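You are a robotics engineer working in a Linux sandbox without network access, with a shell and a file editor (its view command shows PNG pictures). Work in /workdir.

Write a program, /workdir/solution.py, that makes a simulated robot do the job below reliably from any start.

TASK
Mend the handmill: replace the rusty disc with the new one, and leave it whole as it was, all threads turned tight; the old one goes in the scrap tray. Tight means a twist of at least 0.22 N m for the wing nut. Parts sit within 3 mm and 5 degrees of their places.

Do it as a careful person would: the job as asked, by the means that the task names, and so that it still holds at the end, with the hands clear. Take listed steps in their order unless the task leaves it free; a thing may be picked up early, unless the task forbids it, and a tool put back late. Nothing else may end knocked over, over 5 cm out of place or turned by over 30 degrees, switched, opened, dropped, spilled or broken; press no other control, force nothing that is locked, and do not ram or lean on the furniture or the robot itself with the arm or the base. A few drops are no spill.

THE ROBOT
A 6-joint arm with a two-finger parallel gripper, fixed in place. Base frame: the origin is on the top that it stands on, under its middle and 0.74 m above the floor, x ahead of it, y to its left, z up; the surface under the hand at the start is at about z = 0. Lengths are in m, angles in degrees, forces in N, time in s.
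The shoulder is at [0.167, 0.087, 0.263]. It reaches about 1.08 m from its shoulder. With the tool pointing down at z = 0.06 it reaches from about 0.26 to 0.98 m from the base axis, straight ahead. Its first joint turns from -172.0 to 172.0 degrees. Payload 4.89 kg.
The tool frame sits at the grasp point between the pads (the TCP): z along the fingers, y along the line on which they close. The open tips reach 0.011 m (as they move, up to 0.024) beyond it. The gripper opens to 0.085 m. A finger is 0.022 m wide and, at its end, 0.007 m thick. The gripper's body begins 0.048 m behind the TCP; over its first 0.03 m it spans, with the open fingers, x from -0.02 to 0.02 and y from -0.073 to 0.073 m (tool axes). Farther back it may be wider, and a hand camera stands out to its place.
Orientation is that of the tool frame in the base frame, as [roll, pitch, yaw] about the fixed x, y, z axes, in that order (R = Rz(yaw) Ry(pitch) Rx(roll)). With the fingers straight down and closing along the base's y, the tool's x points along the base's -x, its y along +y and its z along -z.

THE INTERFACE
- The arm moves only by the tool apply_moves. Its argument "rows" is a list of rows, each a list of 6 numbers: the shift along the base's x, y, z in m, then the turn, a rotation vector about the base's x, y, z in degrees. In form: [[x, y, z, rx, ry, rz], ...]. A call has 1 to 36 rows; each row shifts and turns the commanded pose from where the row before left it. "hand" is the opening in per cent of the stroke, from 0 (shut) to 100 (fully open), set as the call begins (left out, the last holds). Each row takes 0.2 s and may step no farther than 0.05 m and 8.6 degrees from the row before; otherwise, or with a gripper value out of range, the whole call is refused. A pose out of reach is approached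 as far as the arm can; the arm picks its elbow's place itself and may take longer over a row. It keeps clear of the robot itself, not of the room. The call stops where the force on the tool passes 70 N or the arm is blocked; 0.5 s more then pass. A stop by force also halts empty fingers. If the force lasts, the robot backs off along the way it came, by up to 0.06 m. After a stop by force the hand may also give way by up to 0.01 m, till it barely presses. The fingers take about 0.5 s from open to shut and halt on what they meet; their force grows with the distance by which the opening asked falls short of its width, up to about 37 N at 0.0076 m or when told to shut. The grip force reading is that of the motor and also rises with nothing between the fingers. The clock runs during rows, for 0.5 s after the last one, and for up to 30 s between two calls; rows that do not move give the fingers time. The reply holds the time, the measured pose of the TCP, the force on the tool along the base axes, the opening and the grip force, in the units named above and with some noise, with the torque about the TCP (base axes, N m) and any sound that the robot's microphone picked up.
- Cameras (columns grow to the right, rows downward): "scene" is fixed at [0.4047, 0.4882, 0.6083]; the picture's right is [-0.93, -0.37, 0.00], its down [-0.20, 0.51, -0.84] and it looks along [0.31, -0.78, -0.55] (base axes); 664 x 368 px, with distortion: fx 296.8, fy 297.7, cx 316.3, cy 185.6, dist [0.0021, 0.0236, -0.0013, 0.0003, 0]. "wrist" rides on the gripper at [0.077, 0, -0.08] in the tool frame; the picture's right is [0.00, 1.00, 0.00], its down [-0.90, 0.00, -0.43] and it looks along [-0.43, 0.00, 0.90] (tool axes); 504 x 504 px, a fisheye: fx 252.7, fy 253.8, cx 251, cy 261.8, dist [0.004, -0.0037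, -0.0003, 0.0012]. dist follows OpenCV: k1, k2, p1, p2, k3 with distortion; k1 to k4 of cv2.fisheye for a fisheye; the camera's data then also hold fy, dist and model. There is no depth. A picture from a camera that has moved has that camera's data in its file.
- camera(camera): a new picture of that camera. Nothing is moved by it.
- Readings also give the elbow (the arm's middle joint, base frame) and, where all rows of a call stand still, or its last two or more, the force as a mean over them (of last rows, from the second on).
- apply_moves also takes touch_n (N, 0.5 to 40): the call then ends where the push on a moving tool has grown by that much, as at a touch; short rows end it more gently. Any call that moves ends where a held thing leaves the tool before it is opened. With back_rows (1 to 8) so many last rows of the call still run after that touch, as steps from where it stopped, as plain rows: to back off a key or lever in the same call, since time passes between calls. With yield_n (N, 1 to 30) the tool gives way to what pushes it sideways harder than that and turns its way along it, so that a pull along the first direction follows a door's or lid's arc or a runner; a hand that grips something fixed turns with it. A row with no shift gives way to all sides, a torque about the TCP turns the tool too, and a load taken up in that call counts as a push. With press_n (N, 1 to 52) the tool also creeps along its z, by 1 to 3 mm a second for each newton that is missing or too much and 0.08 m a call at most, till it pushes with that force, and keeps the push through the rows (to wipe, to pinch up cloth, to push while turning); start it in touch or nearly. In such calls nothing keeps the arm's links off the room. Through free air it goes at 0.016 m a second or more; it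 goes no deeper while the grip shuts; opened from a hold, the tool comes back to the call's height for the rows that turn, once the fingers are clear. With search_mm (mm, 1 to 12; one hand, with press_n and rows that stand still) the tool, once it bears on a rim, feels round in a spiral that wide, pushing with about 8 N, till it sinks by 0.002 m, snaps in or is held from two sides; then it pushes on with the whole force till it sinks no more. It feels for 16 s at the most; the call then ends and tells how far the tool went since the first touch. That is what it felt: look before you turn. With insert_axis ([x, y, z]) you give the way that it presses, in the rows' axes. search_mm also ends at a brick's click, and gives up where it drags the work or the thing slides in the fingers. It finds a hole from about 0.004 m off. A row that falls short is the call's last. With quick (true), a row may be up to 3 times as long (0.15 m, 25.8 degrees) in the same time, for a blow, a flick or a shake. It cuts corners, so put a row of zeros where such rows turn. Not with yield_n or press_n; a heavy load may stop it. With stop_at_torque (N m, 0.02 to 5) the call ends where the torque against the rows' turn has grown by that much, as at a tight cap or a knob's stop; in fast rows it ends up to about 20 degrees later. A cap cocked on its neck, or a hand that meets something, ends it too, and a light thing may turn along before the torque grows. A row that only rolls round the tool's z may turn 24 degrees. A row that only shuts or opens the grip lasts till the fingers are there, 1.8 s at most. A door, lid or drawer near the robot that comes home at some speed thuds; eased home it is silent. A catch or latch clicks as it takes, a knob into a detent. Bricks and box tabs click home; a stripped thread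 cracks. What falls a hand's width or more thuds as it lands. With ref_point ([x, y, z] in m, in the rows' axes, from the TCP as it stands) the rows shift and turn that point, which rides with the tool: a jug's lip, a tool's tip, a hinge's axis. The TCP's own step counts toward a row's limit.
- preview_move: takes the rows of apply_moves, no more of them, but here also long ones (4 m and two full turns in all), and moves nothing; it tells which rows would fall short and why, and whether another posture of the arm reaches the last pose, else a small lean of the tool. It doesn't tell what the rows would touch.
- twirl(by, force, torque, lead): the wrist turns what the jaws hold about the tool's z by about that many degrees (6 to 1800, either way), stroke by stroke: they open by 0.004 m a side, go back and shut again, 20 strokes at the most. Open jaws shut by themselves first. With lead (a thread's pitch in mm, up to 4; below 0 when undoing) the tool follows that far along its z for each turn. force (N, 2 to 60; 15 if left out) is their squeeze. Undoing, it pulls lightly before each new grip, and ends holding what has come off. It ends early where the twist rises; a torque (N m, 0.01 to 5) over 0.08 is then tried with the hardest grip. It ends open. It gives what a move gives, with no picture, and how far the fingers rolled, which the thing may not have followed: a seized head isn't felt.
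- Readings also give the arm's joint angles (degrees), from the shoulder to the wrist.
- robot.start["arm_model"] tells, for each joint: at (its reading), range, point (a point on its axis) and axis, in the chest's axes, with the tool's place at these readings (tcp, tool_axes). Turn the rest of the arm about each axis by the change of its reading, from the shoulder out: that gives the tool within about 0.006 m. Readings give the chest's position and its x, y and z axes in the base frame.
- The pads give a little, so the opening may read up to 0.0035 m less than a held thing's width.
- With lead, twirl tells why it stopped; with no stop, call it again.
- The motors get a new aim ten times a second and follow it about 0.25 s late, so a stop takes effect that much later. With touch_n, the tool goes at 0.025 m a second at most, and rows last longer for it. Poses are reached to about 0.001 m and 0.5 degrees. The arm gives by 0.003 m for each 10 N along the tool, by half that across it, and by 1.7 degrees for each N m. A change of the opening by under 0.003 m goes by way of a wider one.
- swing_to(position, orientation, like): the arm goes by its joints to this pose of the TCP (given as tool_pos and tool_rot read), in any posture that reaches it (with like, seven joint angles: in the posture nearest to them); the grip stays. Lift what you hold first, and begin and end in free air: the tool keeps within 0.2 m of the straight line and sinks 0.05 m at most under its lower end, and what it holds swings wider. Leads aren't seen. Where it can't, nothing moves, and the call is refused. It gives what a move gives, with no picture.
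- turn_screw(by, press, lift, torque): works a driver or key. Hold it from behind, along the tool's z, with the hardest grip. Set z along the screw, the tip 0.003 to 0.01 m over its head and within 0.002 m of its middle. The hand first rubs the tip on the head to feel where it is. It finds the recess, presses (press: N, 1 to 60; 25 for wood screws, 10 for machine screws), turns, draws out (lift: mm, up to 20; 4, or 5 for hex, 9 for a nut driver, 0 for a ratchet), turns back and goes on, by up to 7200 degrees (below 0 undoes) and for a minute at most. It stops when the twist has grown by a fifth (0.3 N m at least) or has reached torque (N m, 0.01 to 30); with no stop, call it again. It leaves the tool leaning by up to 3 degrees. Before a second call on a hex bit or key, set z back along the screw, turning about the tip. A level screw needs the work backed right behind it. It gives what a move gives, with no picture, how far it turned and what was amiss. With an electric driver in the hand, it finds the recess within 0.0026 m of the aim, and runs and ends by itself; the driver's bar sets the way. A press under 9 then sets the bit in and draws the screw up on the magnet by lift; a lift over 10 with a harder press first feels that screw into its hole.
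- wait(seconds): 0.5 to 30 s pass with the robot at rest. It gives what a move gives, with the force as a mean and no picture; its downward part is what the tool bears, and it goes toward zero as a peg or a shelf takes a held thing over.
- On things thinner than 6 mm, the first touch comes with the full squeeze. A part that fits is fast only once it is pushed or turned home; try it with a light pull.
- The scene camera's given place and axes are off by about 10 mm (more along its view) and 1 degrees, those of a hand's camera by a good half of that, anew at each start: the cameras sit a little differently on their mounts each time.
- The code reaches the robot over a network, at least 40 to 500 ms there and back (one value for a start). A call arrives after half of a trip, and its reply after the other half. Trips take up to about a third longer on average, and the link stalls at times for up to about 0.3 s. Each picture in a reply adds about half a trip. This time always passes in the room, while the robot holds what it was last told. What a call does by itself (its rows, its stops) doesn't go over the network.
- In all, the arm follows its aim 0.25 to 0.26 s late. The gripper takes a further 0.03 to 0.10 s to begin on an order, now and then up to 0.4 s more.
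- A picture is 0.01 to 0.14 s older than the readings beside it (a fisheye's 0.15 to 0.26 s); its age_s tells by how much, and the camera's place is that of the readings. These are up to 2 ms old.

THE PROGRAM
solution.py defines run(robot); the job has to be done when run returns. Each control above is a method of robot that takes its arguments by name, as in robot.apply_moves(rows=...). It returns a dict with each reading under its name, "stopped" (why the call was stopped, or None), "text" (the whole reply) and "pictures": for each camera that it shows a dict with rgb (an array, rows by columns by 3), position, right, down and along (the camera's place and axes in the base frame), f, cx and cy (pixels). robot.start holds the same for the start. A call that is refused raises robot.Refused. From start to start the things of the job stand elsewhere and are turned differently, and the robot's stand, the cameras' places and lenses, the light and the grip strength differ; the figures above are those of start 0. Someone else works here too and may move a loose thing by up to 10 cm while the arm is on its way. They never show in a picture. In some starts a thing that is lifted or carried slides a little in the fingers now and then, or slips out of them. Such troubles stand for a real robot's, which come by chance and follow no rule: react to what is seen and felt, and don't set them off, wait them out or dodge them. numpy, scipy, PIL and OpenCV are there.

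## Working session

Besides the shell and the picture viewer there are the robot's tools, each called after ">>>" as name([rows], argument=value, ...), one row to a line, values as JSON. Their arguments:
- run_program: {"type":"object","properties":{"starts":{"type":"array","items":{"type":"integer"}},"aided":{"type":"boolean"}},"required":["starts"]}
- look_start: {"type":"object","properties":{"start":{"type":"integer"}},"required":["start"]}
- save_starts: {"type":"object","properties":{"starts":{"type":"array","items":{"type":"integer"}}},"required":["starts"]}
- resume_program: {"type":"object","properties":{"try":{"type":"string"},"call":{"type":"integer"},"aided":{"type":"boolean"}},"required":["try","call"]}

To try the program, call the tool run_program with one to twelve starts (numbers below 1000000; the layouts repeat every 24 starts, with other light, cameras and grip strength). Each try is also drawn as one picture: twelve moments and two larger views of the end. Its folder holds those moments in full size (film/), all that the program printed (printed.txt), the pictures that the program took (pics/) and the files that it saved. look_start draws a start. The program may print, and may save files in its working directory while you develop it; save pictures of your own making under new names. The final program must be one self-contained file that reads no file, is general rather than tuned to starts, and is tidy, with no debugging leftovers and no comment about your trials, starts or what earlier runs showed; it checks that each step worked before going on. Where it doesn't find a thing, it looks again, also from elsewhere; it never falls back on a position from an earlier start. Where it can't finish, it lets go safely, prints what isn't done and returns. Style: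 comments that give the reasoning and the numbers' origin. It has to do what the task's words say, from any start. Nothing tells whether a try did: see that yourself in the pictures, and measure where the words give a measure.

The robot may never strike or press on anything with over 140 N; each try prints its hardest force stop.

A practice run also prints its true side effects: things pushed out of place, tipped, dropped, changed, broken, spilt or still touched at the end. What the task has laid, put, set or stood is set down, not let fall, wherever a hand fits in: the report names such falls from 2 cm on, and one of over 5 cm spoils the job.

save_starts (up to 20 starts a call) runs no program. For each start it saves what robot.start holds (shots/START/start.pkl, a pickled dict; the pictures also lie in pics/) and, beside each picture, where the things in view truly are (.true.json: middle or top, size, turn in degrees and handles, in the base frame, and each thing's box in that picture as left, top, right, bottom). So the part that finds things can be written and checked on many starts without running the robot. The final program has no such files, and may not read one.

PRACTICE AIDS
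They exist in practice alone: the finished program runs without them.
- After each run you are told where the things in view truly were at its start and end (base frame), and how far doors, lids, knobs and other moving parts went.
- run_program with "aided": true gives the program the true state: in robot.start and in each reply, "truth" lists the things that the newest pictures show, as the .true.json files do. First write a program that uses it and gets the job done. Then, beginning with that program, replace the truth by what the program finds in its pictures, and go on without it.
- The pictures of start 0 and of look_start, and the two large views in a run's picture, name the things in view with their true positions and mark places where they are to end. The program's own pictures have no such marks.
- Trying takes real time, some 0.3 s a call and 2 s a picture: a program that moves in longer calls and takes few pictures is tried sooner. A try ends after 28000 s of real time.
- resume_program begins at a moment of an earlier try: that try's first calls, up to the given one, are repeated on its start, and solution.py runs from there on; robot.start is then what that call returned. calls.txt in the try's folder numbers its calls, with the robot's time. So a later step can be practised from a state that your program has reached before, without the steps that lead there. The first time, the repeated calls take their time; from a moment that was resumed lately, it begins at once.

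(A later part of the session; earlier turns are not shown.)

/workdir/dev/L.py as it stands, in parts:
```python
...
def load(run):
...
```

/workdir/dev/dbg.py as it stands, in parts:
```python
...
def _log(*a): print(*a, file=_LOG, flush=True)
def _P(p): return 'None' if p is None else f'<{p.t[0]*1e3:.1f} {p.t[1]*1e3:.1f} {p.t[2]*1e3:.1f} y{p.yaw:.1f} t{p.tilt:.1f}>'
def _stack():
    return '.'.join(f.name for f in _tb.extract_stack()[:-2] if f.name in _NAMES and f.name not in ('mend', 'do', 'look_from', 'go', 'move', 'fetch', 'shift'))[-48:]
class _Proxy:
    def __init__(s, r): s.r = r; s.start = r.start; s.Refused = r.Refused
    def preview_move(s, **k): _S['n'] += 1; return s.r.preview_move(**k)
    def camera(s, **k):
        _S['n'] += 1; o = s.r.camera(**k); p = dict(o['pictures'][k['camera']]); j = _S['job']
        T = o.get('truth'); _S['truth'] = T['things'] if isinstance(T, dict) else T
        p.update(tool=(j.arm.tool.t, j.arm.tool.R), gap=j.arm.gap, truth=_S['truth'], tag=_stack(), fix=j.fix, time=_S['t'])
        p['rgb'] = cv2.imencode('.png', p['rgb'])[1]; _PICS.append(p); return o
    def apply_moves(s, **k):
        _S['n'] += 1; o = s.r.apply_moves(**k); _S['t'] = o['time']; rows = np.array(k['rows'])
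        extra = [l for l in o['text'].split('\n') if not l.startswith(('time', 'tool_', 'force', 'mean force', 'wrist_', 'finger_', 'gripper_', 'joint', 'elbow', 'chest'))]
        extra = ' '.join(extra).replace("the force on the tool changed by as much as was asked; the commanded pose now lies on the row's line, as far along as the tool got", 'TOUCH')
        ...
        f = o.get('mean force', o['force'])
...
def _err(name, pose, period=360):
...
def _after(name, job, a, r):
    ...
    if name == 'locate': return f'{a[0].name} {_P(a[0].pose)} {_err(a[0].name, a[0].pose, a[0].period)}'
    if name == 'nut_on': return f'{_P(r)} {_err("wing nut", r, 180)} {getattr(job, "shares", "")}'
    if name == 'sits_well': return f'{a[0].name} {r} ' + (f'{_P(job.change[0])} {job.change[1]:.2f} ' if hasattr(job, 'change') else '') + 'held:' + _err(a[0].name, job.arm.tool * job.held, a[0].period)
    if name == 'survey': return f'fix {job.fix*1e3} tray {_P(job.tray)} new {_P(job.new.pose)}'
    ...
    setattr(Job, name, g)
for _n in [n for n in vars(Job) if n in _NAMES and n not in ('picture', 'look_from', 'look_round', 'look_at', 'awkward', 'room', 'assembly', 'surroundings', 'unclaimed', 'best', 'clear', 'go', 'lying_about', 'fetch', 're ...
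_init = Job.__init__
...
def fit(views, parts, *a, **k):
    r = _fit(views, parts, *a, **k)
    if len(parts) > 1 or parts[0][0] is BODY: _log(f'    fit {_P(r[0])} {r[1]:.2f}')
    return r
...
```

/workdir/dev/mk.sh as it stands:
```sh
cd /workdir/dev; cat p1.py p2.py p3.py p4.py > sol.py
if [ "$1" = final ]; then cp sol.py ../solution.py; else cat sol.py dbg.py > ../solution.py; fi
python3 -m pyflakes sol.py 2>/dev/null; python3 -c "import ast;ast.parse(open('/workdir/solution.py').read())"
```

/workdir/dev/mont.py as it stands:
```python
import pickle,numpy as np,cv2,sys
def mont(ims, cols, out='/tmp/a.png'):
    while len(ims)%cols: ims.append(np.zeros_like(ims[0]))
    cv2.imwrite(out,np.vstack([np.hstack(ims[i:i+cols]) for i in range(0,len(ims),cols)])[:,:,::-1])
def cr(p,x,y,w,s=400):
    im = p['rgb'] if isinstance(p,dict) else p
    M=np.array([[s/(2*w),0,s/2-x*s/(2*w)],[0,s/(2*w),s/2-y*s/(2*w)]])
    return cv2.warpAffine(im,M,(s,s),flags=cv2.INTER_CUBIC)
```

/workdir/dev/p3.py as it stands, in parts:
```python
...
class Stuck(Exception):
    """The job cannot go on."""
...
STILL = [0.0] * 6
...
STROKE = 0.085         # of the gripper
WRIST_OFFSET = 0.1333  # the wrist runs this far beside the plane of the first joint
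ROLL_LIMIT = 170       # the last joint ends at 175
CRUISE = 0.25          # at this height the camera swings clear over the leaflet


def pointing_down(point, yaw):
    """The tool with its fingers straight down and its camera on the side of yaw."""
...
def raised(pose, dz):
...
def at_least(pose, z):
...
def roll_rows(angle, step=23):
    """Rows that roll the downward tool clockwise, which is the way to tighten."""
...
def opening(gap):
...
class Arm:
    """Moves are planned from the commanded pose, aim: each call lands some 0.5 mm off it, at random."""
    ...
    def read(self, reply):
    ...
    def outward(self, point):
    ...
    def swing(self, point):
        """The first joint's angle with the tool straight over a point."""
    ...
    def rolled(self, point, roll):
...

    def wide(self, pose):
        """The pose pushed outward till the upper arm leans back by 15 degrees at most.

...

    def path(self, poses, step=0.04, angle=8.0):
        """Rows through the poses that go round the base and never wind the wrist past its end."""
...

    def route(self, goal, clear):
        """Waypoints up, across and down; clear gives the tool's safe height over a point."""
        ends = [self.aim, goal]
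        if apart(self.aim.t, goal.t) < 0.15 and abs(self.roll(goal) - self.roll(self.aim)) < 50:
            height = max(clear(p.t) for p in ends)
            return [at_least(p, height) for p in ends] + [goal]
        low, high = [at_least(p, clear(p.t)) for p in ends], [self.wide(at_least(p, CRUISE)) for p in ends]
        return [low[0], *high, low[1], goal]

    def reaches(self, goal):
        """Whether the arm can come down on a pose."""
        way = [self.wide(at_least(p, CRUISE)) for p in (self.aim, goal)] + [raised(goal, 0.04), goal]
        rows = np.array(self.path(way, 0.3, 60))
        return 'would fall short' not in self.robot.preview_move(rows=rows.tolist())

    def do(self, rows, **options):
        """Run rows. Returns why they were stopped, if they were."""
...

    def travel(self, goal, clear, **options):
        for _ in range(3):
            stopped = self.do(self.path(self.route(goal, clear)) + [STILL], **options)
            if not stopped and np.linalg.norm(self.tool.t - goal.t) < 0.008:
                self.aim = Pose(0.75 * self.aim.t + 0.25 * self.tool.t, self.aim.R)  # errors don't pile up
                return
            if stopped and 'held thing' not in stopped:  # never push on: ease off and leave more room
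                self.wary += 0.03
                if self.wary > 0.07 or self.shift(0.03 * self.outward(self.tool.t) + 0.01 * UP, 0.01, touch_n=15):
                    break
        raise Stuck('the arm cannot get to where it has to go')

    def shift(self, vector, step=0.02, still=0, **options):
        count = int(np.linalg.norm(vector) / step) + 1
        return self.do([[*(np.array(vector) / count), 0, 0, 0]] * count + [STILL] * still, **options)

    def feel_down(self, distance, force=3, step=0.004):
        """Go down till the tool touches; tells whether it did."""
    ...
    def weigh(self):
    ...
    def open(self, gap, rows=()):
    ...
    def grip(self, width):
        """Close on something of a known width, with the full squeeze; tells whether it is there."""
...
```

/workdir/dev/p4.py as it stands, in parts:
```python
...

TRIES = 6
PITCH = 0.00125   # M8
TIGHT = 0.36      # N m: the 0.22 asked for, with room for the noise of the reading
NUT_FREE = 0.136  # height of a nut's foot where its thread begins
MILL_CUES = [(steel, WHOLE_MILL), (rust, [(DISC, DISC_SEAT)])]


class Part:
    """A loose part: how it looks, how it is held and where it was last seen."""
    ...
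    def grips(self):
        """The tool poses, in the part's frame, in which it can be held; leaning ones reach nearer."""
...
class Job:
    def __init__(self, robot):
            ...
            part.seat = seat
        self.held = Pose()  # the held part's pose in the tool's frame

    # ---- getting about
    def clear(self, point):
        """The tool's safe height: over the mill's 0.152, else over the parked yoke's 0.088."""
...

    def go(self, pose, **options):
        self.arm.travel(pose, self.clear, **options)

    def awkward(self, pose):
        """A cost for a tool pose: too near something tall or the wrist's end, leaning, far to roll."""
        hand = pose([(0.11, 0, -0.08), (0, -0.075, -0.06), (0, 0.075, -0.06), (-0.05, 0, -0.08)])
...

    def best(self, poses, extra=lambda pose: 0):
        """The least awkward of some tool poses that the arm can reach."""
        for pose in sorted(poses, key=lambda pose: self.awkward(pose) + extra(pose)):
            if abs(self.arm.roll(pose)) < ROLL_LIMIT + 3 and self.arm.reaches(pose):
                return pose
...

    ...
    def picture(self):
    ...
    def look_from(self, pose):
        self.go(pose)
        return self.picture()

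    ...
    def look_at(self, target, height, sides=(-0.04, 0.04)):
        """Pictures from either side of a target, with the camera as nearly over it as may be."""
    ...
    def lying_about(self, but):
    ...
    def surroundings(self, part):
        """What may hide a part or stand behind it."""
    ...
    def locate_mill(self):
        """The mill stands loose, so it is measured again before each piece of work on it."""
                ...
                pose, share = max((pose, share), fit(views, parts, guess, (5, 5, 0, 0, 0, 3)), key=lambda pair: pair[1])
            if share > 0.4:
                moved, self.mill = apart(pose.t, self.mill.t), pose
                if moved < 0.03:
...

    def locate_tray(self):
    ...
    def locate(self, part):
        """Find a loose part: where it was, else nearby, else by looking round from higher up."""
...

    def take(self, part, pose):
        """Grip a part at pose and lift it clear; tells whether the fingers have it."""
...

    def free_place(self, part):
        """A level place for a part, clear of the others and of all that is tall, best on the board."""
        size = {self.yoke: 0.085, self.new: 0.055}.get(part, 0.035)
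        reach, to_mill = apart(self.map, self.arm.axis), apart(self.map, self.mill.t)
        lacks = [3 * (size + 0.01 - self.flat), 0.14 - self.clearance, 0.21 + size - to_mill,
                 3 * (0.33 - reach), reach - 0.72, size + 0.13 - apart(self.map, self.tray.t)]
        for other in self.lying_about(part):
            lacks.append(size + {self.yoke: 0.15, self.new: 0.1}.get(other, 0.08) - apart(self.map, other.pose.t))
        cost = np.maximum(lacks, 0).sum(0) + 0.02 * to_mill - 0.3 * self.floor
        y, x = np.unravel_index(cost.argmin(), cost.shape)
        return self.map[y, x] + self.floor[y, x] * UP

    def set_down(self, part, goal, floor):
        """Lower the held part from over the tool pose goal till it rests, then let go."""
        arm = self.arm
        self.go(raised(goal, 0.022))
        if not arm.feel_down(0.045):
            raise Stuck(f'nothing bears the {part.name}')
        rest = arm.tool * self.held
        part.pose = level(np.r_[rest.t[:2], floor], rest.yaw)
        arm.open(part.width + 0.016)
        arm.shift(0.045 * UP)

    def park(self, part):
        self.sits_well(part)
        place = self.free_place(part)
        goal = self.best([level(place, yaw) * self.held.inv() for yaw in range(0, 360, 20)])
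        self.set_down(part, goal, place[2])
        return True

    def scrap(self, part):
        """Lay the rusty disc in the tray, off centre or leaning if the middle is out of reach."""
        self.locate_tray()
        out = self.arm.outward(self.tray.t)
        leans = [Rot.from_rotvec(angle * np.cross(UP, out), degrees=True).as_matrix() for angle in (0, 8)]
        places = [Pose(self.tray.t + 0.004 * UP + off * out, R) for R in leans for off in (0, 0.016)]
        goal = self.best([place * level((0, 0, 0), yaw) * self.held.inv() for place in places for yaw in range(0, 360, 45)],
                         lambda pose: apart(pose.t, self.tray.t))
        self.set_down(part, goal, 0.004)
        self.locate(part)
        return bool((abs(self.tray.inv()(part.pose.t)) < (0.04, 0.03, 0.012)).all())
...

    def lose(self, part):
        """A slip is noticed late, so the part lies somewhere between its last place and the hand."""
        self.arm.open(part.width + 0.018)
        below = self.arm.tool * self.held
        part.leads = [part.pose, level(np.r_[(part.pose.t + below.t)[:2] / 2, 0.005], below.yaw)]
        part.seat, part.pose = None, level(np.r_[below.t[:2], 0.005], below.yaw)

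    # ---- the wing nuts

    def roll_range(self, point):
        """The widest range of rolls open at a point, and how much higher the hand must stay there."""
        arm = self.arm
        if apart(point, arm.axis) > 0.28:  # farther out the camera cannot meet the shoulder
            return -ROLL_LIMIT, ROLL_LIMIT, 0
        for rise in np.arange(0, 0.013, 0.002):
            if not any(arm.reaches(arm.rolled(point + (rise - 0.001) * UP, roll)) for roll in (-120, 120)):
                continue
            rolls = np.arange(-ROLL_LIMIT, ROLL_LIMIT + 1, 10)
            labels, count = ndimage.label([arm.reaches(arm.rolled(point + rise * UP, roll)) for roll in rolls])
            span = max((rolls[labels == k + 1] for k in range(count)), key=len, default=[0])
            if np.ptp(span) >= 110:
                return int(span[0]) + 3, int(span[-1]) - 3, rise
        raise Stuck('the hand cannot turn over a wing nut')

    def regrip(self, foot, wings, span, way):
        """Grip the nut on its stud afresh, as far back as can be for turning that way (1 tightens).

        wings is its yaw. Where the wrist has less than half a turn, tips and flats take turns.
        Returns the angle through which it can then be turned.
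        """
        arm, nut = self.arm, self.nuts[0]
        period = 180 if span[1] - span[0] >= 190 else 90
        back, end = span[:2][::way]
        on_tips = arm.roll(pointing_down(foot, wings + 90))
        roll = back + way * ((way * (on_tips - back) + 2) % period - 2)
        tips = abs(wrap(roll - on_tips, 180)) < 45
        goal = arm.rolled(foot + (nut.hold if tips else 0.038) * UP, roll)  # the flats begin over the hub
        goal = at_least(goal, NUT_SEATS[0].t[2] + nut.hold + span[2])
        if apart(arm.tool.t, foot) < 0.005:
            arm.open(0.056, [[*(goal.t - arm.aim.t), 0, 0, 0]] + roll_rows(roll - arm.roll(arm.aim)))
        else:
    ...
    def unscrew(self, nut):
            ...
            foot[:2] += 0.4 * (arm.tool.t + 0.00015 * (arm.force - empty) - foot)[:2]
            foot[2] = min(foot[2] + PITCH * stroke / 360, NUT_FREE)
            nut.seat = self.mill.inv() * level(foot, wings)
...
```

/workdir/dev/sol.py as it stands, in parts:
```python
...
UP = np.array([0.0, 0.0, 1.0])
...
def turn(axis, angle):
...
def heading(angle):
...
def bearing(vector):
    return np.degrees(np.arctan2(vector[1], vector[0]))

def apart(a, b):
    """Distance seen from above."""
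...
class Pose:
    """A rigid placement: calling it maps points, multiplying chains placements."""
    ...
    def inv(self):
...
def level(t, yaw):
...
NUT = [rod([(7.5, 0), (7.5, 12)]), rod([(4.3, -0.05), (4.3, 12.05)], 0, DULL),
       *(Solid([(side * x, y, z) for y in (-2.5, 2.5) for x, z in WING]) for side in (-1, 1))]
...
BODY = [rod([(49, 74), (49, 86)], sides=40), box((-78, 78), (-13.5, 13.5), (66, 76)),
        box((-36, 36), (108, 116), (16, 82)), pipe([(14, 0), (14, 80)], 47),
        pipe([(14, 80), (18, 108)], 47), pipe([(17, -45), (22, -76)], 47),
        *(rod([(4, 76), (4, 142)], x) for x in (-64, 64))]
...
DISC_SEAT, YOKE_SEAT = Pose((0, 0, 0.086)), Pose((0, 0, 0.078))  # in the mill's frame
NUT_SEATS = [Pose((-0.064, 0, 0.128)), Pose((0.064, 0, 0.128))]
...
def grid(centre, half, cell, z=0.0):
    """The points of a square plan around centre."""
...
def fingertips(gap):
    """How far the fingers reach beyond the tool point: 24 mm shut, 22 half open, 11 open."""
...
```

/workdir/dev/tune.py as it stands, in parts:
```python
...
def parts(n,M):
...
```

```bash
cd /workdir/dev && cp p3.py p3_old.py && cp p4.py p4_old.py && python3 - <<'E'
import re
s=open('p3.py').read()
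def sub(s,a,b,new):
    i=s.index(a); j=s.index(b,i); return s[:i]+new+s[j:]
s=s.replace('''ROLL_LIMIT = 170       # the last joint ends at 175
''','''ROLL_LIMIT = 170       # the last joint ends at 175
SWING_LIMIT = -101     # some 5 degrees farther to the right the arm meets the robot's body
''')
s=sub(s,'    def wide(self','    def path(','''    def wide(self, pose, more=0.0):
        """The nearest pose at which the arm has room to swing.

        The upper arm leans back by 15 degrees at most there, so the elbow sweeps no wider than the
        robot's own foot and walls behind are safe. To the left it must also pass the robot's body.
        """
        least = np.interp(pose.t[2], (0.14, 0.2, 0.25, 0.33, 0.4), (0.3, 0.335, 0.365, 0.39, 0.405))
        least += np.interp(self.swing(pose.t), (0, 20), (0, 0.04)) + self.wary + more
        point = np.r_[self.axis, pose.t[2]] + np.clip(apart(pose.t, self.axis), least, 0.8) * self.outward(pose.t)
        hub = Pose(np.r_[self.axis, 0])
        point = (hub * level((0, 0, 0), max(0, SWING_LIMIT - self.swing(point))) * hub.inv())(point)
        return Pose(point, turn('z', self.swing(point) - self.swing(pose.t)) @ pose.R)

''')
s=sub(s,'    def route(self','    def do(','''    def route(self, goal, clear):
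        """Waypoints up, across and down, or None if out of reach; clear gives the safe height over a point."""
        ends, ways = [self.aim, goal], []
        if apart(self.aim.t, goal.t) < 0.15 and abs(self.roll(goal) - self.roll(self.aim)) < 50:
            height = max(clear(p.t) for p in ends)
            ways.append([at_least(p, height) for p in ends] + [goal])
        low = [at_least(p, clear(p.t)) for p in ends]
        for more in (0, 0.04):
            ways.append([low[0], *(self.wide(at_least(p, CRUISE), more) for p in ends), low[1], goal])
        for way in ways:
            rows = np.array(self.path(way, 0.12, 25) + [STILL])
            if 'would fall short' not in self.robot.preview_move(rows=rows[-36:].tolist()):
                return way
        return None

''')
s=s.replace("rows=rows[-36:].tolist()","rows=rows.tolist()")
s=sub(s,'    def travel(','    def shift(','''    def travel(self, goal, clear, **options):
        """Go to a pose; tells whether the arm got there."""
        for _ in range(3):
            way = self.route(goal, clear)
            if way is None:
                break
            stopped = self.do(self.path(way) + [STILL], **options)
            if not stopped and np.linalg.norm(self.tool.t - goal.t) < 0.008:
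                self.aim = Pose(0.75 * self.aim.t + 0.25 * self.tool.t, self.aim.R)  # errors don't pile up
                return True
            if stopped and 'held thing' not in stopped:  # never push on: ease off and leave more room
                self.wary += 0.03
                if self.wary > 0.07 or self.shift(0.03 * self.outward(self.tool.t) + 0.01 * UP, 0.01, touch_n=15):
                    raise Stuck('something is in the way of the arm')
        return False

''')
open('p3.py','w').write(s)

s=open('p4.py').read()
s=sub(s,'TRIES = 6','MILL_CUES','''TRIES = 6
PITCH = 0.00125   # M8
NUT_FREE = 0.136  # height of a nut's foot where its thread begins, 6.4 turns over its seat
TIGHT = 0.5       # N m: the 0.22 asked for, with ample room for the noise of the reading
FORK = 0.022      # at this gap the nut's hub is free and the fingers' edges bear on its wings,
FORK_LAG = 37     # which then trail the tool by so many degrees
NUT_REACH = 0.24  # nearer to the base axis the hand cannot roll freely over a nut
''')
s=s.replace('''        self.held = Pose()  # the held part's pose in the tool's frame
''','''        self.in_work = None
        self.held = Pose()        # the held part's pose in the tool's frame
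        self.drawn = np.zeros(3)  # how far the mill was drawn from its place
''')
s=sub(s,'    def go(self','    def awkward','''    def go(self, pose, **options):
        if not self.arm.travel(pose, self.clear, **options):
            raise Stuck('the arm cannot get to where it has to go')

''')
s=s.replace("and self.arm.reaches(pose):","and self.arm.route(pose, self.clear):")
s=s.replace('''        self.go(pose)
        return self.picture()''','''        self.arm.travel(pose, self.clear)  # a picture from short of there is of use too
        return self.picture()''')
s=s.replace("if share > 0.4:\n                moved, self.mill","if share > 0.35:  # a false match has under 0.2\n                moved, self.mill")
s=sub(s,'    def take(self','    def free_place','''    def close_on(self, part, pose):
        """Grip a part that stands at pose; tells whether the fingers have it."""
        arm = self.arm
        goal = self.best([pose * grip for grip in part.grips()])
        self.go(raised(goal, 0.03), hand=opening(part.width + 0.018))
        if arm.feel_down(0.03, 5, 0.005):
            arm.shift(0.002 * UP)
        if arm.tool.t[2] > goal.t[2] + 0.007 or not arm.grip(part.width):
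            self.let_go(part)
            return False
        self.held = Pose(arm.tool.inv()(pose.t) * (1, 0, 1), goal.R.T @ pose.R)  # the fingers centre and square it
        return True

    def let_go(self, part):
        self.arm.open(part.width + 0.016)
        self.arm.shift(0.045 * UP)

    def take(self, part, pose):
        """Grip a part and lift it clear of its studs or its place; tells whether that worked."""
        if not self.close_on(part, pose):
            return False
        part.seat, part.pose = None, pose
        self.arm.shift((0.072 if part is self.yoke else 0.03) * UP, 0.008)
        return True

    def sits_well(self, part):
        """See how the part sits in the fingers; tells whether it is still square and deep in them."""
        if part is self.old:
            return True
        view, tool = self.picture(), self.arm.tool
        tries = [fit([view], [(part.solids, Pose())], raised(tool * self.held, -drop), (2, 0.5, 4, 0.5, 4, 0.3),
                     self.surroundings(part), tool.R, (8, 4, 2)) for drop in (0, 0.005, 0.01)]
        pose, share = max(tries, key=lambda pair: pair[1])
        change = (tool * self.held).inv() * pose
        if share < 0.5:
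            return True
        square = change.tilt < 5 and apart(change.t, (0, 0)) < 0.0025
        if not square:
            self.held = tool.inv() * pose
        elif abs(change.t[2]) > 0.002:  # less is within the error of the fit
            self.held = self.held * Pose(change.t * UP)
        return square and self.held.t[2] < part.hold + 0.006

''')
s=sub(s,'    def free_place','    def lose(','''    def free_place(self, part):
        """A level place for a part, clear of the others and of all that is tall, well within reach."""
        size = {self.yoke: 0.085, self.new: 0.055}.get(part, 0.035)
        reach, to_mill = apart(self.map, self.arm.axis), apart(self.map, self.mill.t)
        side = np.arctan2(*(self.map[..., :2] - self.arm.axis).T[::-1]).T
        lacks = [3 * (size + 0.01 - self.flat), 0.14 - self.clearance, 0.21 + size - to_mill,
                 3 * (0.33 - reach), 0.2 * (0.39 - reach), reach - 0.72, -np.radians(72) - side, side - np.radians(80),
                 size + 0.13 - apart(self.map, self.tray.t)]
        for other in self.lying_about(part):
            lacks.append(size + {self.yoke: 0.15, self.new: 0.1}.get(other, 0.08) - apart(self.map, other.pose.t))
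        cost = np.maximum(lacks, 0).sum(0) + 0.02 * to_mill - 0.3 * self.floor
        y, x = np.unravel_index(cost.argmin(), cost.shape)
        return self.map[y, x] + self.floor[y, x] * UP

    def set_down(self, part, goal):
        """Lower the held part to the tool pose goal and let go; tells whether it came to rest there."""
        arm = self.arm
        self.go(raised(goal, 0.028))
        if not arm.feel_down(0.05) or arm.tool.t[2] > goal.t[2] + 0.016:
            return False
        rest = arm.tool * self.held
        part.pose = level(np.r_[rest.t[:2], np.clip(rest.t[2], 0, 0.01)], rest.yaw)
        self.let_go(part)
        return True

    def park(self, part):
        for _ in range(TRIES):
            self.sits_well(part)
            place = self.free_place(part)
            if self.set_down(part, self.best([level(place, yaw) * self.held.inv() for yaw in range(0, 360, 20)])):
                return True
            self.flat = np.minimum(self.flat, apart(self.map, place) - 0.06)  # something lies there
            self.arm.shift(0.06 * UP)
        raise Stuck(f'there is no place for the {part.name}')

    def scrap(self, part):
        """Lay the rusty disc in the tray, off centre or leaning if the middle is out of reach."""
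        arm = self.arm
        for _ in range(TRIES):
            self.locate_tray()
            places = []
            for lean, x, y in itertools.product((0, 7, 14), (-0.026, 0, 0.026), (-0.016, 0, 0.016)):
                # The wrist finds most room outward and toward the front.
                way = turn('z', np.interp(arm.swing(self.tray.t), (-110, -90), (50, 0))) @ arm.outward(self.tray.t)
                places.append(Pose(self.tray((x, y, 0.004 + 0.045 * np.sin(np.radians(lean)))),
                                   Rot.from_rotvec(lean * np.cross(UP, way), degrees=True).as_matrix()))
            poses = [min((place * level((0, 0, 0), yaw) * self.held.inv() for yaw in range(0, 360, 30)), key=self.awkward)
                     for place in places]
            if self.set_down(part, self.best(poses, lambda pose: apart(pose.t, self.tray.t))):
                self.locate_tray()
                self.locate(part)
                return bool((abs(self.tray.inv()(part.pose.t)) < (0.045, 0.035, 0.015)).all())
        raise Stuck('the rusty disc finds no rest in the tray')

    def move(self, part, put):
        """Fetch a part from wherever it is and put it; if it slips or doesn't take, begin again."""
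        self.in_work = part
        for _ in range(TRIES):
            try:
                if part.seat or put in (self.fit_part, self.screw_on):
                    self.locate_mill()
                if self.fetch(part) and put(part):
                    return
                if self.arm.width:  # a new grip and a new look may do it
                    self.park(part)
            except Slipped:
                self.lose(part)
        raise Stuck(f'the {part.name} would not go where it should')

    def fetch(self, part):
        if not part.seat:
            self.locate(part)
            if part not in self.nuts or part.pose.t[2] < 0.12:
                return self.take(part, part.pose)
            part.seat = self.mill.inv() * part.pose  # it has dropped back on its stud
        return self.unscrew(part) if part in self.nuts else self.take(part, self.mill * part.seat)

''')
i=s.index('    def lose(')
s=s[:i]+'''    def lose(self, part):
        """A slip is noticed late, so the part lies somewhere between its last place and the hand."""
        self.arm.open(part.width + 0.018)
        if not part.seat:
            below = self.arm.tool * self.held
            part.leads = [part.pose, level(np.r_[(part.pose.t + below.t)[:2] / 2, 0.005], below.yaw)]
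            part.pose = level(np.r_[below.t[:2], 0.005], below.yaw)

    # ---- the mill as a whole

    def slide_mill(self, shift):
        """Draw the mill along the table by its yoke, which the nuts hold fast."""
        arm, goal = self.arm, self.mill.t + shift
        for _ in range(TRIES):
            way = goal - self.mill.t
            if not 0.005 < np.linalg.norm(way) < 0.05:  # there, or someone else has given it a new place
                return
            if self.close_on(self.yoke, self.mill * YOKE_SEAT):
                arm.width, start = None, arm.tool.t
                arm.shift(0.004 * UP)  # takes some 12 N off the table, so it slides and doesn't tip
                arm.shift(way * (1 + 0.004 / np.linalg.norm(way)), 0.003, touch_n=30)  # the arm gives 4 mm
                arm.shift(arm.tool.t - arm.aim.t)
                self.mill = Pose(self.mill.t + (arm.tool.t - start) * (1, 1, 0), self.mill.R)
                self.let_go(self.yoke)
            self.locate_mill()
        raise Stuck('the mill does not slide')

    def make_room(self):
        """A mill too near the base is drawn outward for the time of the work."""
        self.locate_mill()
        stud = min((self.mill(seat.t) for seat in NUT_SEATS), key=lambda point: apart(point, self.arm.axis))
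        lack = NUT_REACH - apart(stud, self.arm.axis)
        if lack > 0:
            self.drawn = min(lack + 0.008, 0.045) * self.arm.outward(stud)
            self.slide_mill(self.drawn)

    # ---- the wing nuts

    def straddle(self, point, yaw, way):
        """Bring the open fingers down round a nut at this yaw of the tool, or half a turn from it,
        as far back as can be for turning that way (1 tightens). Tells whether they got there."""
        arm, back = self.arm, -way * ROLL_LIMIT
        roll = back + way * (way * (arm.roll(pointing_down(point, yaw)) - back) % 180)
        if np.linalg.norm(arm.tool.t - point) < 0.012:
            arm.open(0.056, [[*(point - arm.aim.t), 0, 0, 0]] + roll_rows(roll - arm.roll(arm.aim)))
            return True
        self.go(raised(arm.rolled(point, roll), 0.03), hand=opening(0.058))
        return not arm.feel_down(0.03, 5, 0.005)

    def fork(self, stud, wings, way):
        """Put the fingers loosely to either side of a nut's wings, whose yaw is given.

        Like that they turn it by form, at any height and with over 1 N m, whereas a grip on the
        wings' tips slips from 0.3 N m on. Tells whether the fingers are in place.
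        """
        arm = self.arm
        if not self.straddle(np.r_[stud[:2], NUT_SEATS[0].t[2] + 0.028], wings - 15 * way, way):
            return False
        arm.do([STILL] * 3, hand=opening(FORK))
        if arm.gap > FORK + 0.004:
            arm.do([STILL] * 2)
        return arm.gap < FORK + 0.004

    def nut_on(self, nut):
        """The nut on its stud as the camera sees it, or None."""
        foot = self.mill(nut.seat.t)
        views, others = self.look_at(foot, 0.225), self.surroundings(nut)
        tries = [fit(views, [(NUT, Pose())], level(foot, self.mill.yaw + yaw), (1.5, 1.5, 3, 0, 0, 12), others,
                     reaches=(6, 3, 2)) for yaw in range(0, 180, 15)]
        pose, share = max(tries, key=lambda pair: pair[1])
        return pose if share > 0.45 else None  # with the wings elsewhere it is under 0.3

    def unscrew(self, nut):
        """Turn a nut off its stud and lift it clear; tells whether the hand has it."""
        arm, pose = self.arm, self.nut_on(nut)
        if pose is None:
            return False
        foot, wings, empty = self.mill(nut.seat.t), pose.yaw, arm.weigh()
        if foot[2] < NUT_FREE - 0.004:  # it may be tight
            if not self.fork(foot, wings, -1):
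                self.let_go(nut)
                return False
            arm.do(roll_rows(-20, 5) + roll_rows(-130, 12), stop_at_torque=1.2)
            wings = arm.tool.yaw - FORK_LAG
        for _ in range(24):
            if not (self.straddle(foot + nut.hold * UP, wings + 90, -1) and arm.grip(nut.width)):
                self.let_go(nut)
                return False
            # As long as the thread holds, a pull of a few mm loads the arm by some 5 N.
            arm.do(roll_rows(-180) + [[0, 0, 0.0025, 0, 0, 0]] + [STILL] * 3)
            wings = arm.tool.yaw + 90
            foot[:2] += 0.4 * (arm.tool.t + GIVE * (arm.force - empty) - foot)[:2]
            foot[2] = min(foot[2] + PITCH / 2, NUT_FREE)
            nut.seat = self.mill.inv() * level(foot, wings)
            if arm.force[2] - empty[2] > -1.5:
                arm.shift(0.0025 * UP, still=3)
                if arm.force[2] - empty[2] > -1.5:
                    self.held = nut.grips()[0].inv()
                    nut.seat, nut.pose = None, level(foot, wings)
                    arm.shift(0.02 * UP, 0.005)
                    return True
        raise Stuck('a wing nut does not come off')

    def start_thread(self, nut, stud):
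        """Set the held nut on a stud and give it most of a turn; tells whether the thread took."""
        arm = self.arm
        self.go(raised(arm.rolled(stud + nut.hold * UP, -ROLL_LIMIT), 0.024))
        if not self.sits_well(nut) or self.held.tilt < 176:
            return False
        empty = arm.weigh()
        arm.shift((stud - (arm.aim * self.held).t) * (1, 1, 0))
        if not arm.feel_down((arm.aim * self.held).t[2] - NUT_FREE + 0.005, 3, 0.003):
            return False
        arm.do([STILL] * 3, press_n=8, search_mm=3)
        if abs((arm.tool * self.held).t[2] - NUT_FREE) > 0.0045:
            return False
        if arm.do(roll_rows(ROLL_LIMIT - arm.roll(arm.aim), 15), press_n=5, stop_at_torque=0.2):
            arm.do(roll_rows(-ROLL_LIMIT - arm.roll(arm.aim)))  # it binds, so it sits askew
        arm.shift(0.0045 * UP, still=3)
        return arm.force[2] - empty[2] < -2

    def screw_on(self, nut):
        """Screw the held nut down tight; tells whether it went all the way."""
        arm, seat = self.arm, NUT_SEATS[self.nuts.index(nut)]
        stud = np.r_[self.mill(seat.t)[:2], NUT_FREE]
        if not self.start_thread(nut, stud):
            arm.shift(0.02 * UP, 0.005, touch_n=10)
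            return False
        stud[:2] = (stud + arm.tool.t)[:2] / 2
        wings, turned, slack = arm.tool.yaw + 90, arm.roll(arm.tool) + ROLL_LIMIT, None
        while turned < 3300 and arm.twist < TIGHT and self.fork(stud, wings, 1):
            start = arm.roll(pointing_down(stud, arm.tool.yaw + 15 + FORK_LAG)) + 2 * FORK_LAG - 15
            while arm.roll(arm.aim) < ROLL_LIMIT - 3 and arm.twist < TIGHT:
                if slack is None:
                    slack = 0 if arm.do(roll_rows(ROLL_LIMIT - arm.roll(arm.aim), 15), stop_at_torque=0.2) else None
                else:
                    arm.do(roll_rows(3))
                    slack = 0 if arm.twist > 0.1 else slack + 1 if slack < 12 else None
            wings = arm.tool.yaw + FORK_LAG
        return True
'''
open('p4.py','w').write(s)
E
```

```text
(no output)
```

```bash
cd /workdir/dev && python3 - <<'E'
s=open('p3.py').read()
s=s.replace('''CRUISE = 0.25''','''GIVE = 0.00015         # m for each N across the tool
CRUISE = 0.25''')
open('p3.py','w').write(s)
s=open('p4.py').read()
s=s.replace('''            part.seat = self.mill.inv() * part.pose  # it has dropped back on its stud
''','''            part.seat = self.mill.inv() * level(np.r_[part.pose.t[:2], NUT_FREE], part.pose.yaw)  # back on its stud
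''')
s=s.replace("if foot[2] < NUT_FREE - 0.004:  # it may be tight","if foot[2] < NUT_FREE - 0.0008:  # it may be tight")
s=s.replace('''            arm.do(roll_rows(-180) + [[0, 0, 0.0025, 0, 0, 0]] + [STILL] * 3)
''','''            stroke = ROLL_LIMIT + arm.roll(arm.aim)
            arm.do(roll_rows(-stroke) + [[0, 0, 0.0025, 0, 0, 0]] + [STILL] * 3)
''').replace("foot[2] + PITCH / 2, NUT_FREE","foot[2] + PITCH * stroke / 360, NUT_FREE")
i=s.index('    def screw_on(')
s=s[:i]+'''    def run_down(self):
        """Turn the fork on to the wrist's end or till the nut is tight; tells whether it is.

        The torque can be read only just after a move, so once it rises the steps are small.
        """
        arm, idle = self.arm, np.inf  # steps since something resisted
        for _ in range(100):
            left = ROLL_LIMIT - arm.roll(arm.aim)
            if left < 3:
                break
            if idle < 12:
                arm.do(roll_rows(3))
                if arm.twist > TIGHT:
                    return True
                idle = 0 if arm.twist > 0.1 else idle + 1
            elif arm.do(roll_rows(left, 15), stop_at_torque=0.2):
                idle = 0
        return False

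    def screw_on(self, nut):
        """Screw the held nut on; tells whether it is tight, and all the way down."""
        arm, seat = self.arm, NUT_SEATS[self.nuts.index(nut)]
        stud = np.r_[self.mill(seat.t)[:2], NUT_FREE]
        if not self.start_thread(nut, stud):
            arm.shift(0.02 * UP, 0.005, touch_n=10)
            return False
        stud[:2] = (stud + arm.tool.t)[:2] / 2
        wings, tight = arm.tool.yaw + 90, False
        height = NUT_FREE - PITCH * (ROLL_LIMIT + arm.roll(arm.tool)) / 360
        while not tight and height > seat.t[2] - 0.003 and self.fork(stud, wings, 1):
            contact = arm.roll(arm.tool) + FORK_LAG - FORK_LEAD
            tight = self.run_down()
            wings = arm.tool.yaw + FORK_LAG
            height -= PITCH * max(arm.roll(arm.tool) - contact, 30) / 360
        nut.seat = at_least(level(seat.t, wings - self.mill.yaw), height)
        self.let_go(nut)
        return tight and height < seat.t[2] + 0.001

    # ---- yoke and disc

    def sink(self, goal, depth, search):
        """Lower the held part toward the tool pose goal; how far over that it comes to rest."""
        arm, over = self.arm, raised(goal, depth + 0.006)
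        arm.do(arm.path([at_least(arm.aim, over.t[2]), over]))
        if not arm.feel_down(depth + 0.012, 4, 0.003):
            return np.inf
        if search and arm.tool.t[2] > goal.t[2] + HOME:
            arm.do([STILL] * 3, press_n=8, search_mm=3, insert_axis=[0, 0, -1])
            arm.feel_down(depth, 4, 0.003)
        return arm.tool.t[2] - goal.t[2]

    def excess(self, part):
        """Feel the top of a part on the mill: how much higher it is than it should be."""
        arm, gap = self.arm, max(part.width - 0.016, 0)
        top = max(solid.corners[:, 2].max() for solid in part.solids)
        touch = self.mill(part.seat.t) + (top + fingertips(gap)) * UP
        self.go(raised(arm.rolled(touch, arm.roll(arm.aim)), 0.02), hand=opening(gap))
        arm.feel_down(0.028, 3, 0.003)
        excess = arm.tool.t[2] - touch[2]
        arm.shift(0.03 * UP)
        return excess

    def fit_part(self, part):
        """Put the disc on its arbor or the yoke on its studs; tells whether it is home."""
        arm = self.arm
        seat, depth = (YOKE_SEAT, 0.066) if part is self.yoke else (DISC_SEAT, 0.018)

        def goals():
            return [self.mill * seat * level((0, 0, 0), yaw) * self.held.inv() for yaw in range(0, 360, part.period)]

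        self.go(raised(self.best(goals()), depth + 0.014))
        if not self.sits_well(part):
            return False
        # The ribs leave open whether the disc's square hole is in line or 45 degrees off.
        # In line it sinks deeper, even if it catches on the arbor's edge.
        ways = sorted(goals(), key=lambda goal: abs(arm.roll(goal) - arm.roll(arm.aim)))
        ways = [ways[0], self.best(ways[1:3])] if part is self.new else ways[:1]
        rests = {}
        for goal in ways:
            rests[goal] = self.sink(goal, depth, False)
            if rests[goal] < HOME:
                break
        else:
            if not any(self.sink(goal, depth, True) < HOME for goal in sorted(ways, key=rests.get)):
                arm.shift((depth + 0.01) * UP, 0.008)
                return False
        part.seat = seat
        self.let_go(part)
        excess = self.excess(part)
        if abs(excess) > 0.0025:
            part.seat = raised(seat, excess) if excess > 0 else None
        return part.seat is seat

    # ---- from start to end

    def put_back(self):
        """Return the mill to its place and see that it is whole."""
        self.locate_mill()
        self.slide_mill(-self.drawn)
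        if not all(self.nut_on(nut) for nut in self.nuts):
            raise Stuck('a wing nut is not seen on its stud')

    def withdraw(self):
        """Set down whatever is still held and take the hand clear."""
        arm = self.arm
        try:
            if arm.width and not self.in_work.seat:
                self.park(self.in_work)
        except (Stuck, Slipped):
            arm.width = None
            arm.feel_down(arm.tool.t[2])
        arm.open(min(arm.gap + 0.016, STROKE))
        arm.do(arm.path([at_least(arm.aim, 0.2), arm.wide(at_least(arm.aim, 0.3))]))

    def mend(self):
        steps = [('find the things', self.survey),
                 ('make room for the hand', self.make_room),
                 *(('take a wing nut off', self.move, nut, self.park) for nut in self.nuts),
                 ('take the yoke off', self.move, self.yoke, self.park),
                 ('scrap the rusty disc', self.move, self.old, self.scrap),
                 ('fit the new disc', self.move, self.new, self.fit_part),
                 ('put the yoke back', self.move, self.yoke, self.fit_part),
                 *(('screw a wing nut tight', self.move, nut, self.screw_on) for nut in self.nuts),
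                 ('leave the mill whole in its place', self.put_back)]
        for done, (_, step, *arguments) in enumerate(steps):
            try:
                step(*arguments)
            except (Stuck, self.robot.Refused) as reason:
                print(f'Stopped, as {reason}. Not done: ' + ', '.join(name for name, *_ in steps[done:]) + '.')
                break
        else:
            print('The mill is mended.')
        self.withdraw()


def run(robot):
    Job(robot).mend()
'''
s=s.replace('''FORK_LAG = 37     # which then trail the tool by so many degrees
''','''FORK_LAG = 37     # which then trail the tool by so many degrees;
FORK_LEAD = 15    # the fingers are put in so far round toward that
HOME = 0.004      # a part in the hand that rests less high over its seat than this is in
''').replace("wings - 15 * way","wings - FORK_LEAD * way")
open('p4.py','w').write(s)

s=open('dbg.py').read()
s=s.replace("""{_err("wing nut", r, 180)} {getattr(job, "shares", "")}'""","""{_err("wing nut", r, 180)}'""")
s=s.replace("""(f'{_P(job.change[0])} {job.change[1]:.2f} ' if hasattr(job, 'change') else '')""","""f"held {_P(job.held)} share {_S.get('share', 0):.2f} " """)
s=s.replace("""    if len(parts) > 1 or parts[0][0] is BODY""","""    _S['shares'] = (_S.get('shares', []) + [r[1]])[-3:]; _S['share'] = max(_S['shares'])
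    if len(parts) > 1 or parts[0][0] is BODY""")
s=s.replace("'regrip', 'mend', 'set_down')","'straddle', 'fork', 'mend', 'let_go')")
s=s.replace("class _Proxy:","class _Proxy:")
s=s.replace("    def preview_move(s, **k): _S['n'] += 1; return s.r.preview_move(**k)","""    def preview_move(s, **k):
        _S['n'] += 1; o = s.r.preview_move(**k)
        if 'would fall short' in o: _log(f"  #{_S['n']} preview {_stack()} n{len(k['rows'])} {o['text'][:110]}")
        return o""")
open('dbg.py','w').write(s)
E
sh mk.sh; grep -n "_S\['t'\]" dbg.py | head -2; python3 - <<'E'
exec(open('/workdir/dev/L.py').read())
class Rb:
    start=pickle.load(open('/workdir/shots/0/start.pkl','rb'))
a=Arm(Rb)
for r,b,z in ((.25,-88,.25),(.3,80,.33),(.5,-100,.25),(.9,0,.3),(.5,0,.25)):
    p=a.rolled(np.r_[a.axis,z]+r*heading(b),160); w=a.wide(p); print(r,b,apart(w.t,a.axis),bearing(a.outward(w.t)),a.swing(w.t),a.roll(w))
m=grid((.4,0),.1,.1); print(np.degrees(np.arctan2(*(m[..., :2] - a.axis).T[::-1]).T), m[2,0])
E
```

```text
20:        p.update(tool=(j.arm.tool.t, j.arm.tool.R), gap=j.arm.gap, truth=_S['truth'], tag=_stack(), fix=j.fix, time=_S['t'])
23:        _S['n'] += 1; o = s.r.apply_moves(**k); _S['t'] = o['time']; rows = np.array(k['rows'])
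0.25 -88 0.3649999999999999 -79.57977119540745 -101.00000000000001 160.0
0.3 80 0.42999999999999994 80.0 61.940769509216445 160.0
0.5 -100 0.5000000000000001 -85.53795324059844 -101.0 160.0
0.9 0 0.8 0.0 -9.591647046915107 160.0
0.5 0 0.5 0.0 -15.462046759401561 160.0
[[-22.6 -16.4 -12.8]
 [  0.    0.    0. ]
 [ 22.6  16.4  12.8]] [0.3 0.1 0. ]
```

```bash
cd /workdir/dev && python3 - <<'E'
s=open('p1.py').read()
s=s.replace("np.arctan2(vector[1], vector[0])","np.arctan2(vector[..., 1], vector[..., 0])")
open('p1.py','w').write(s)
s=open('p4.py').read()
s=s.replace("side = np.arctan2(*(self.map[..., :2] - self.arm.axis).T[::-1]).T","side = bearing(self.map[..., :2] - self.arm.axis)")
s=s.replace("-np.radians(72) - side, side - np.radians(80),","0.015 * (abs(side - 4) - 76),")
s=s.replace('''        if not self.start_thread(nut, stud):
            arm.shift(0.02 * UP, 0.005, touch_n=10)
            return False
''','''        if not self.start_thread(nut, stud) and not arm.shift(0.02 * UP, 0.005, touch_n=8):
            return False
''')
open('p4.py','w').write(s)
E
grep -n "bearing(" sol.py; sh mk.sh
```

```text
32:def bearing(vector):
46:        self.yaw = bearing(self.R[:, 0])
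502:        return heading(bearing(point[:2] - self.axis))
507:        return bearing(self.outward(point)) - np.degrees(beside)
534:            ends = np.array([[apart(p.t, self.axis), bearing(self.outward(p.t)), p.t[2], yaw,
```

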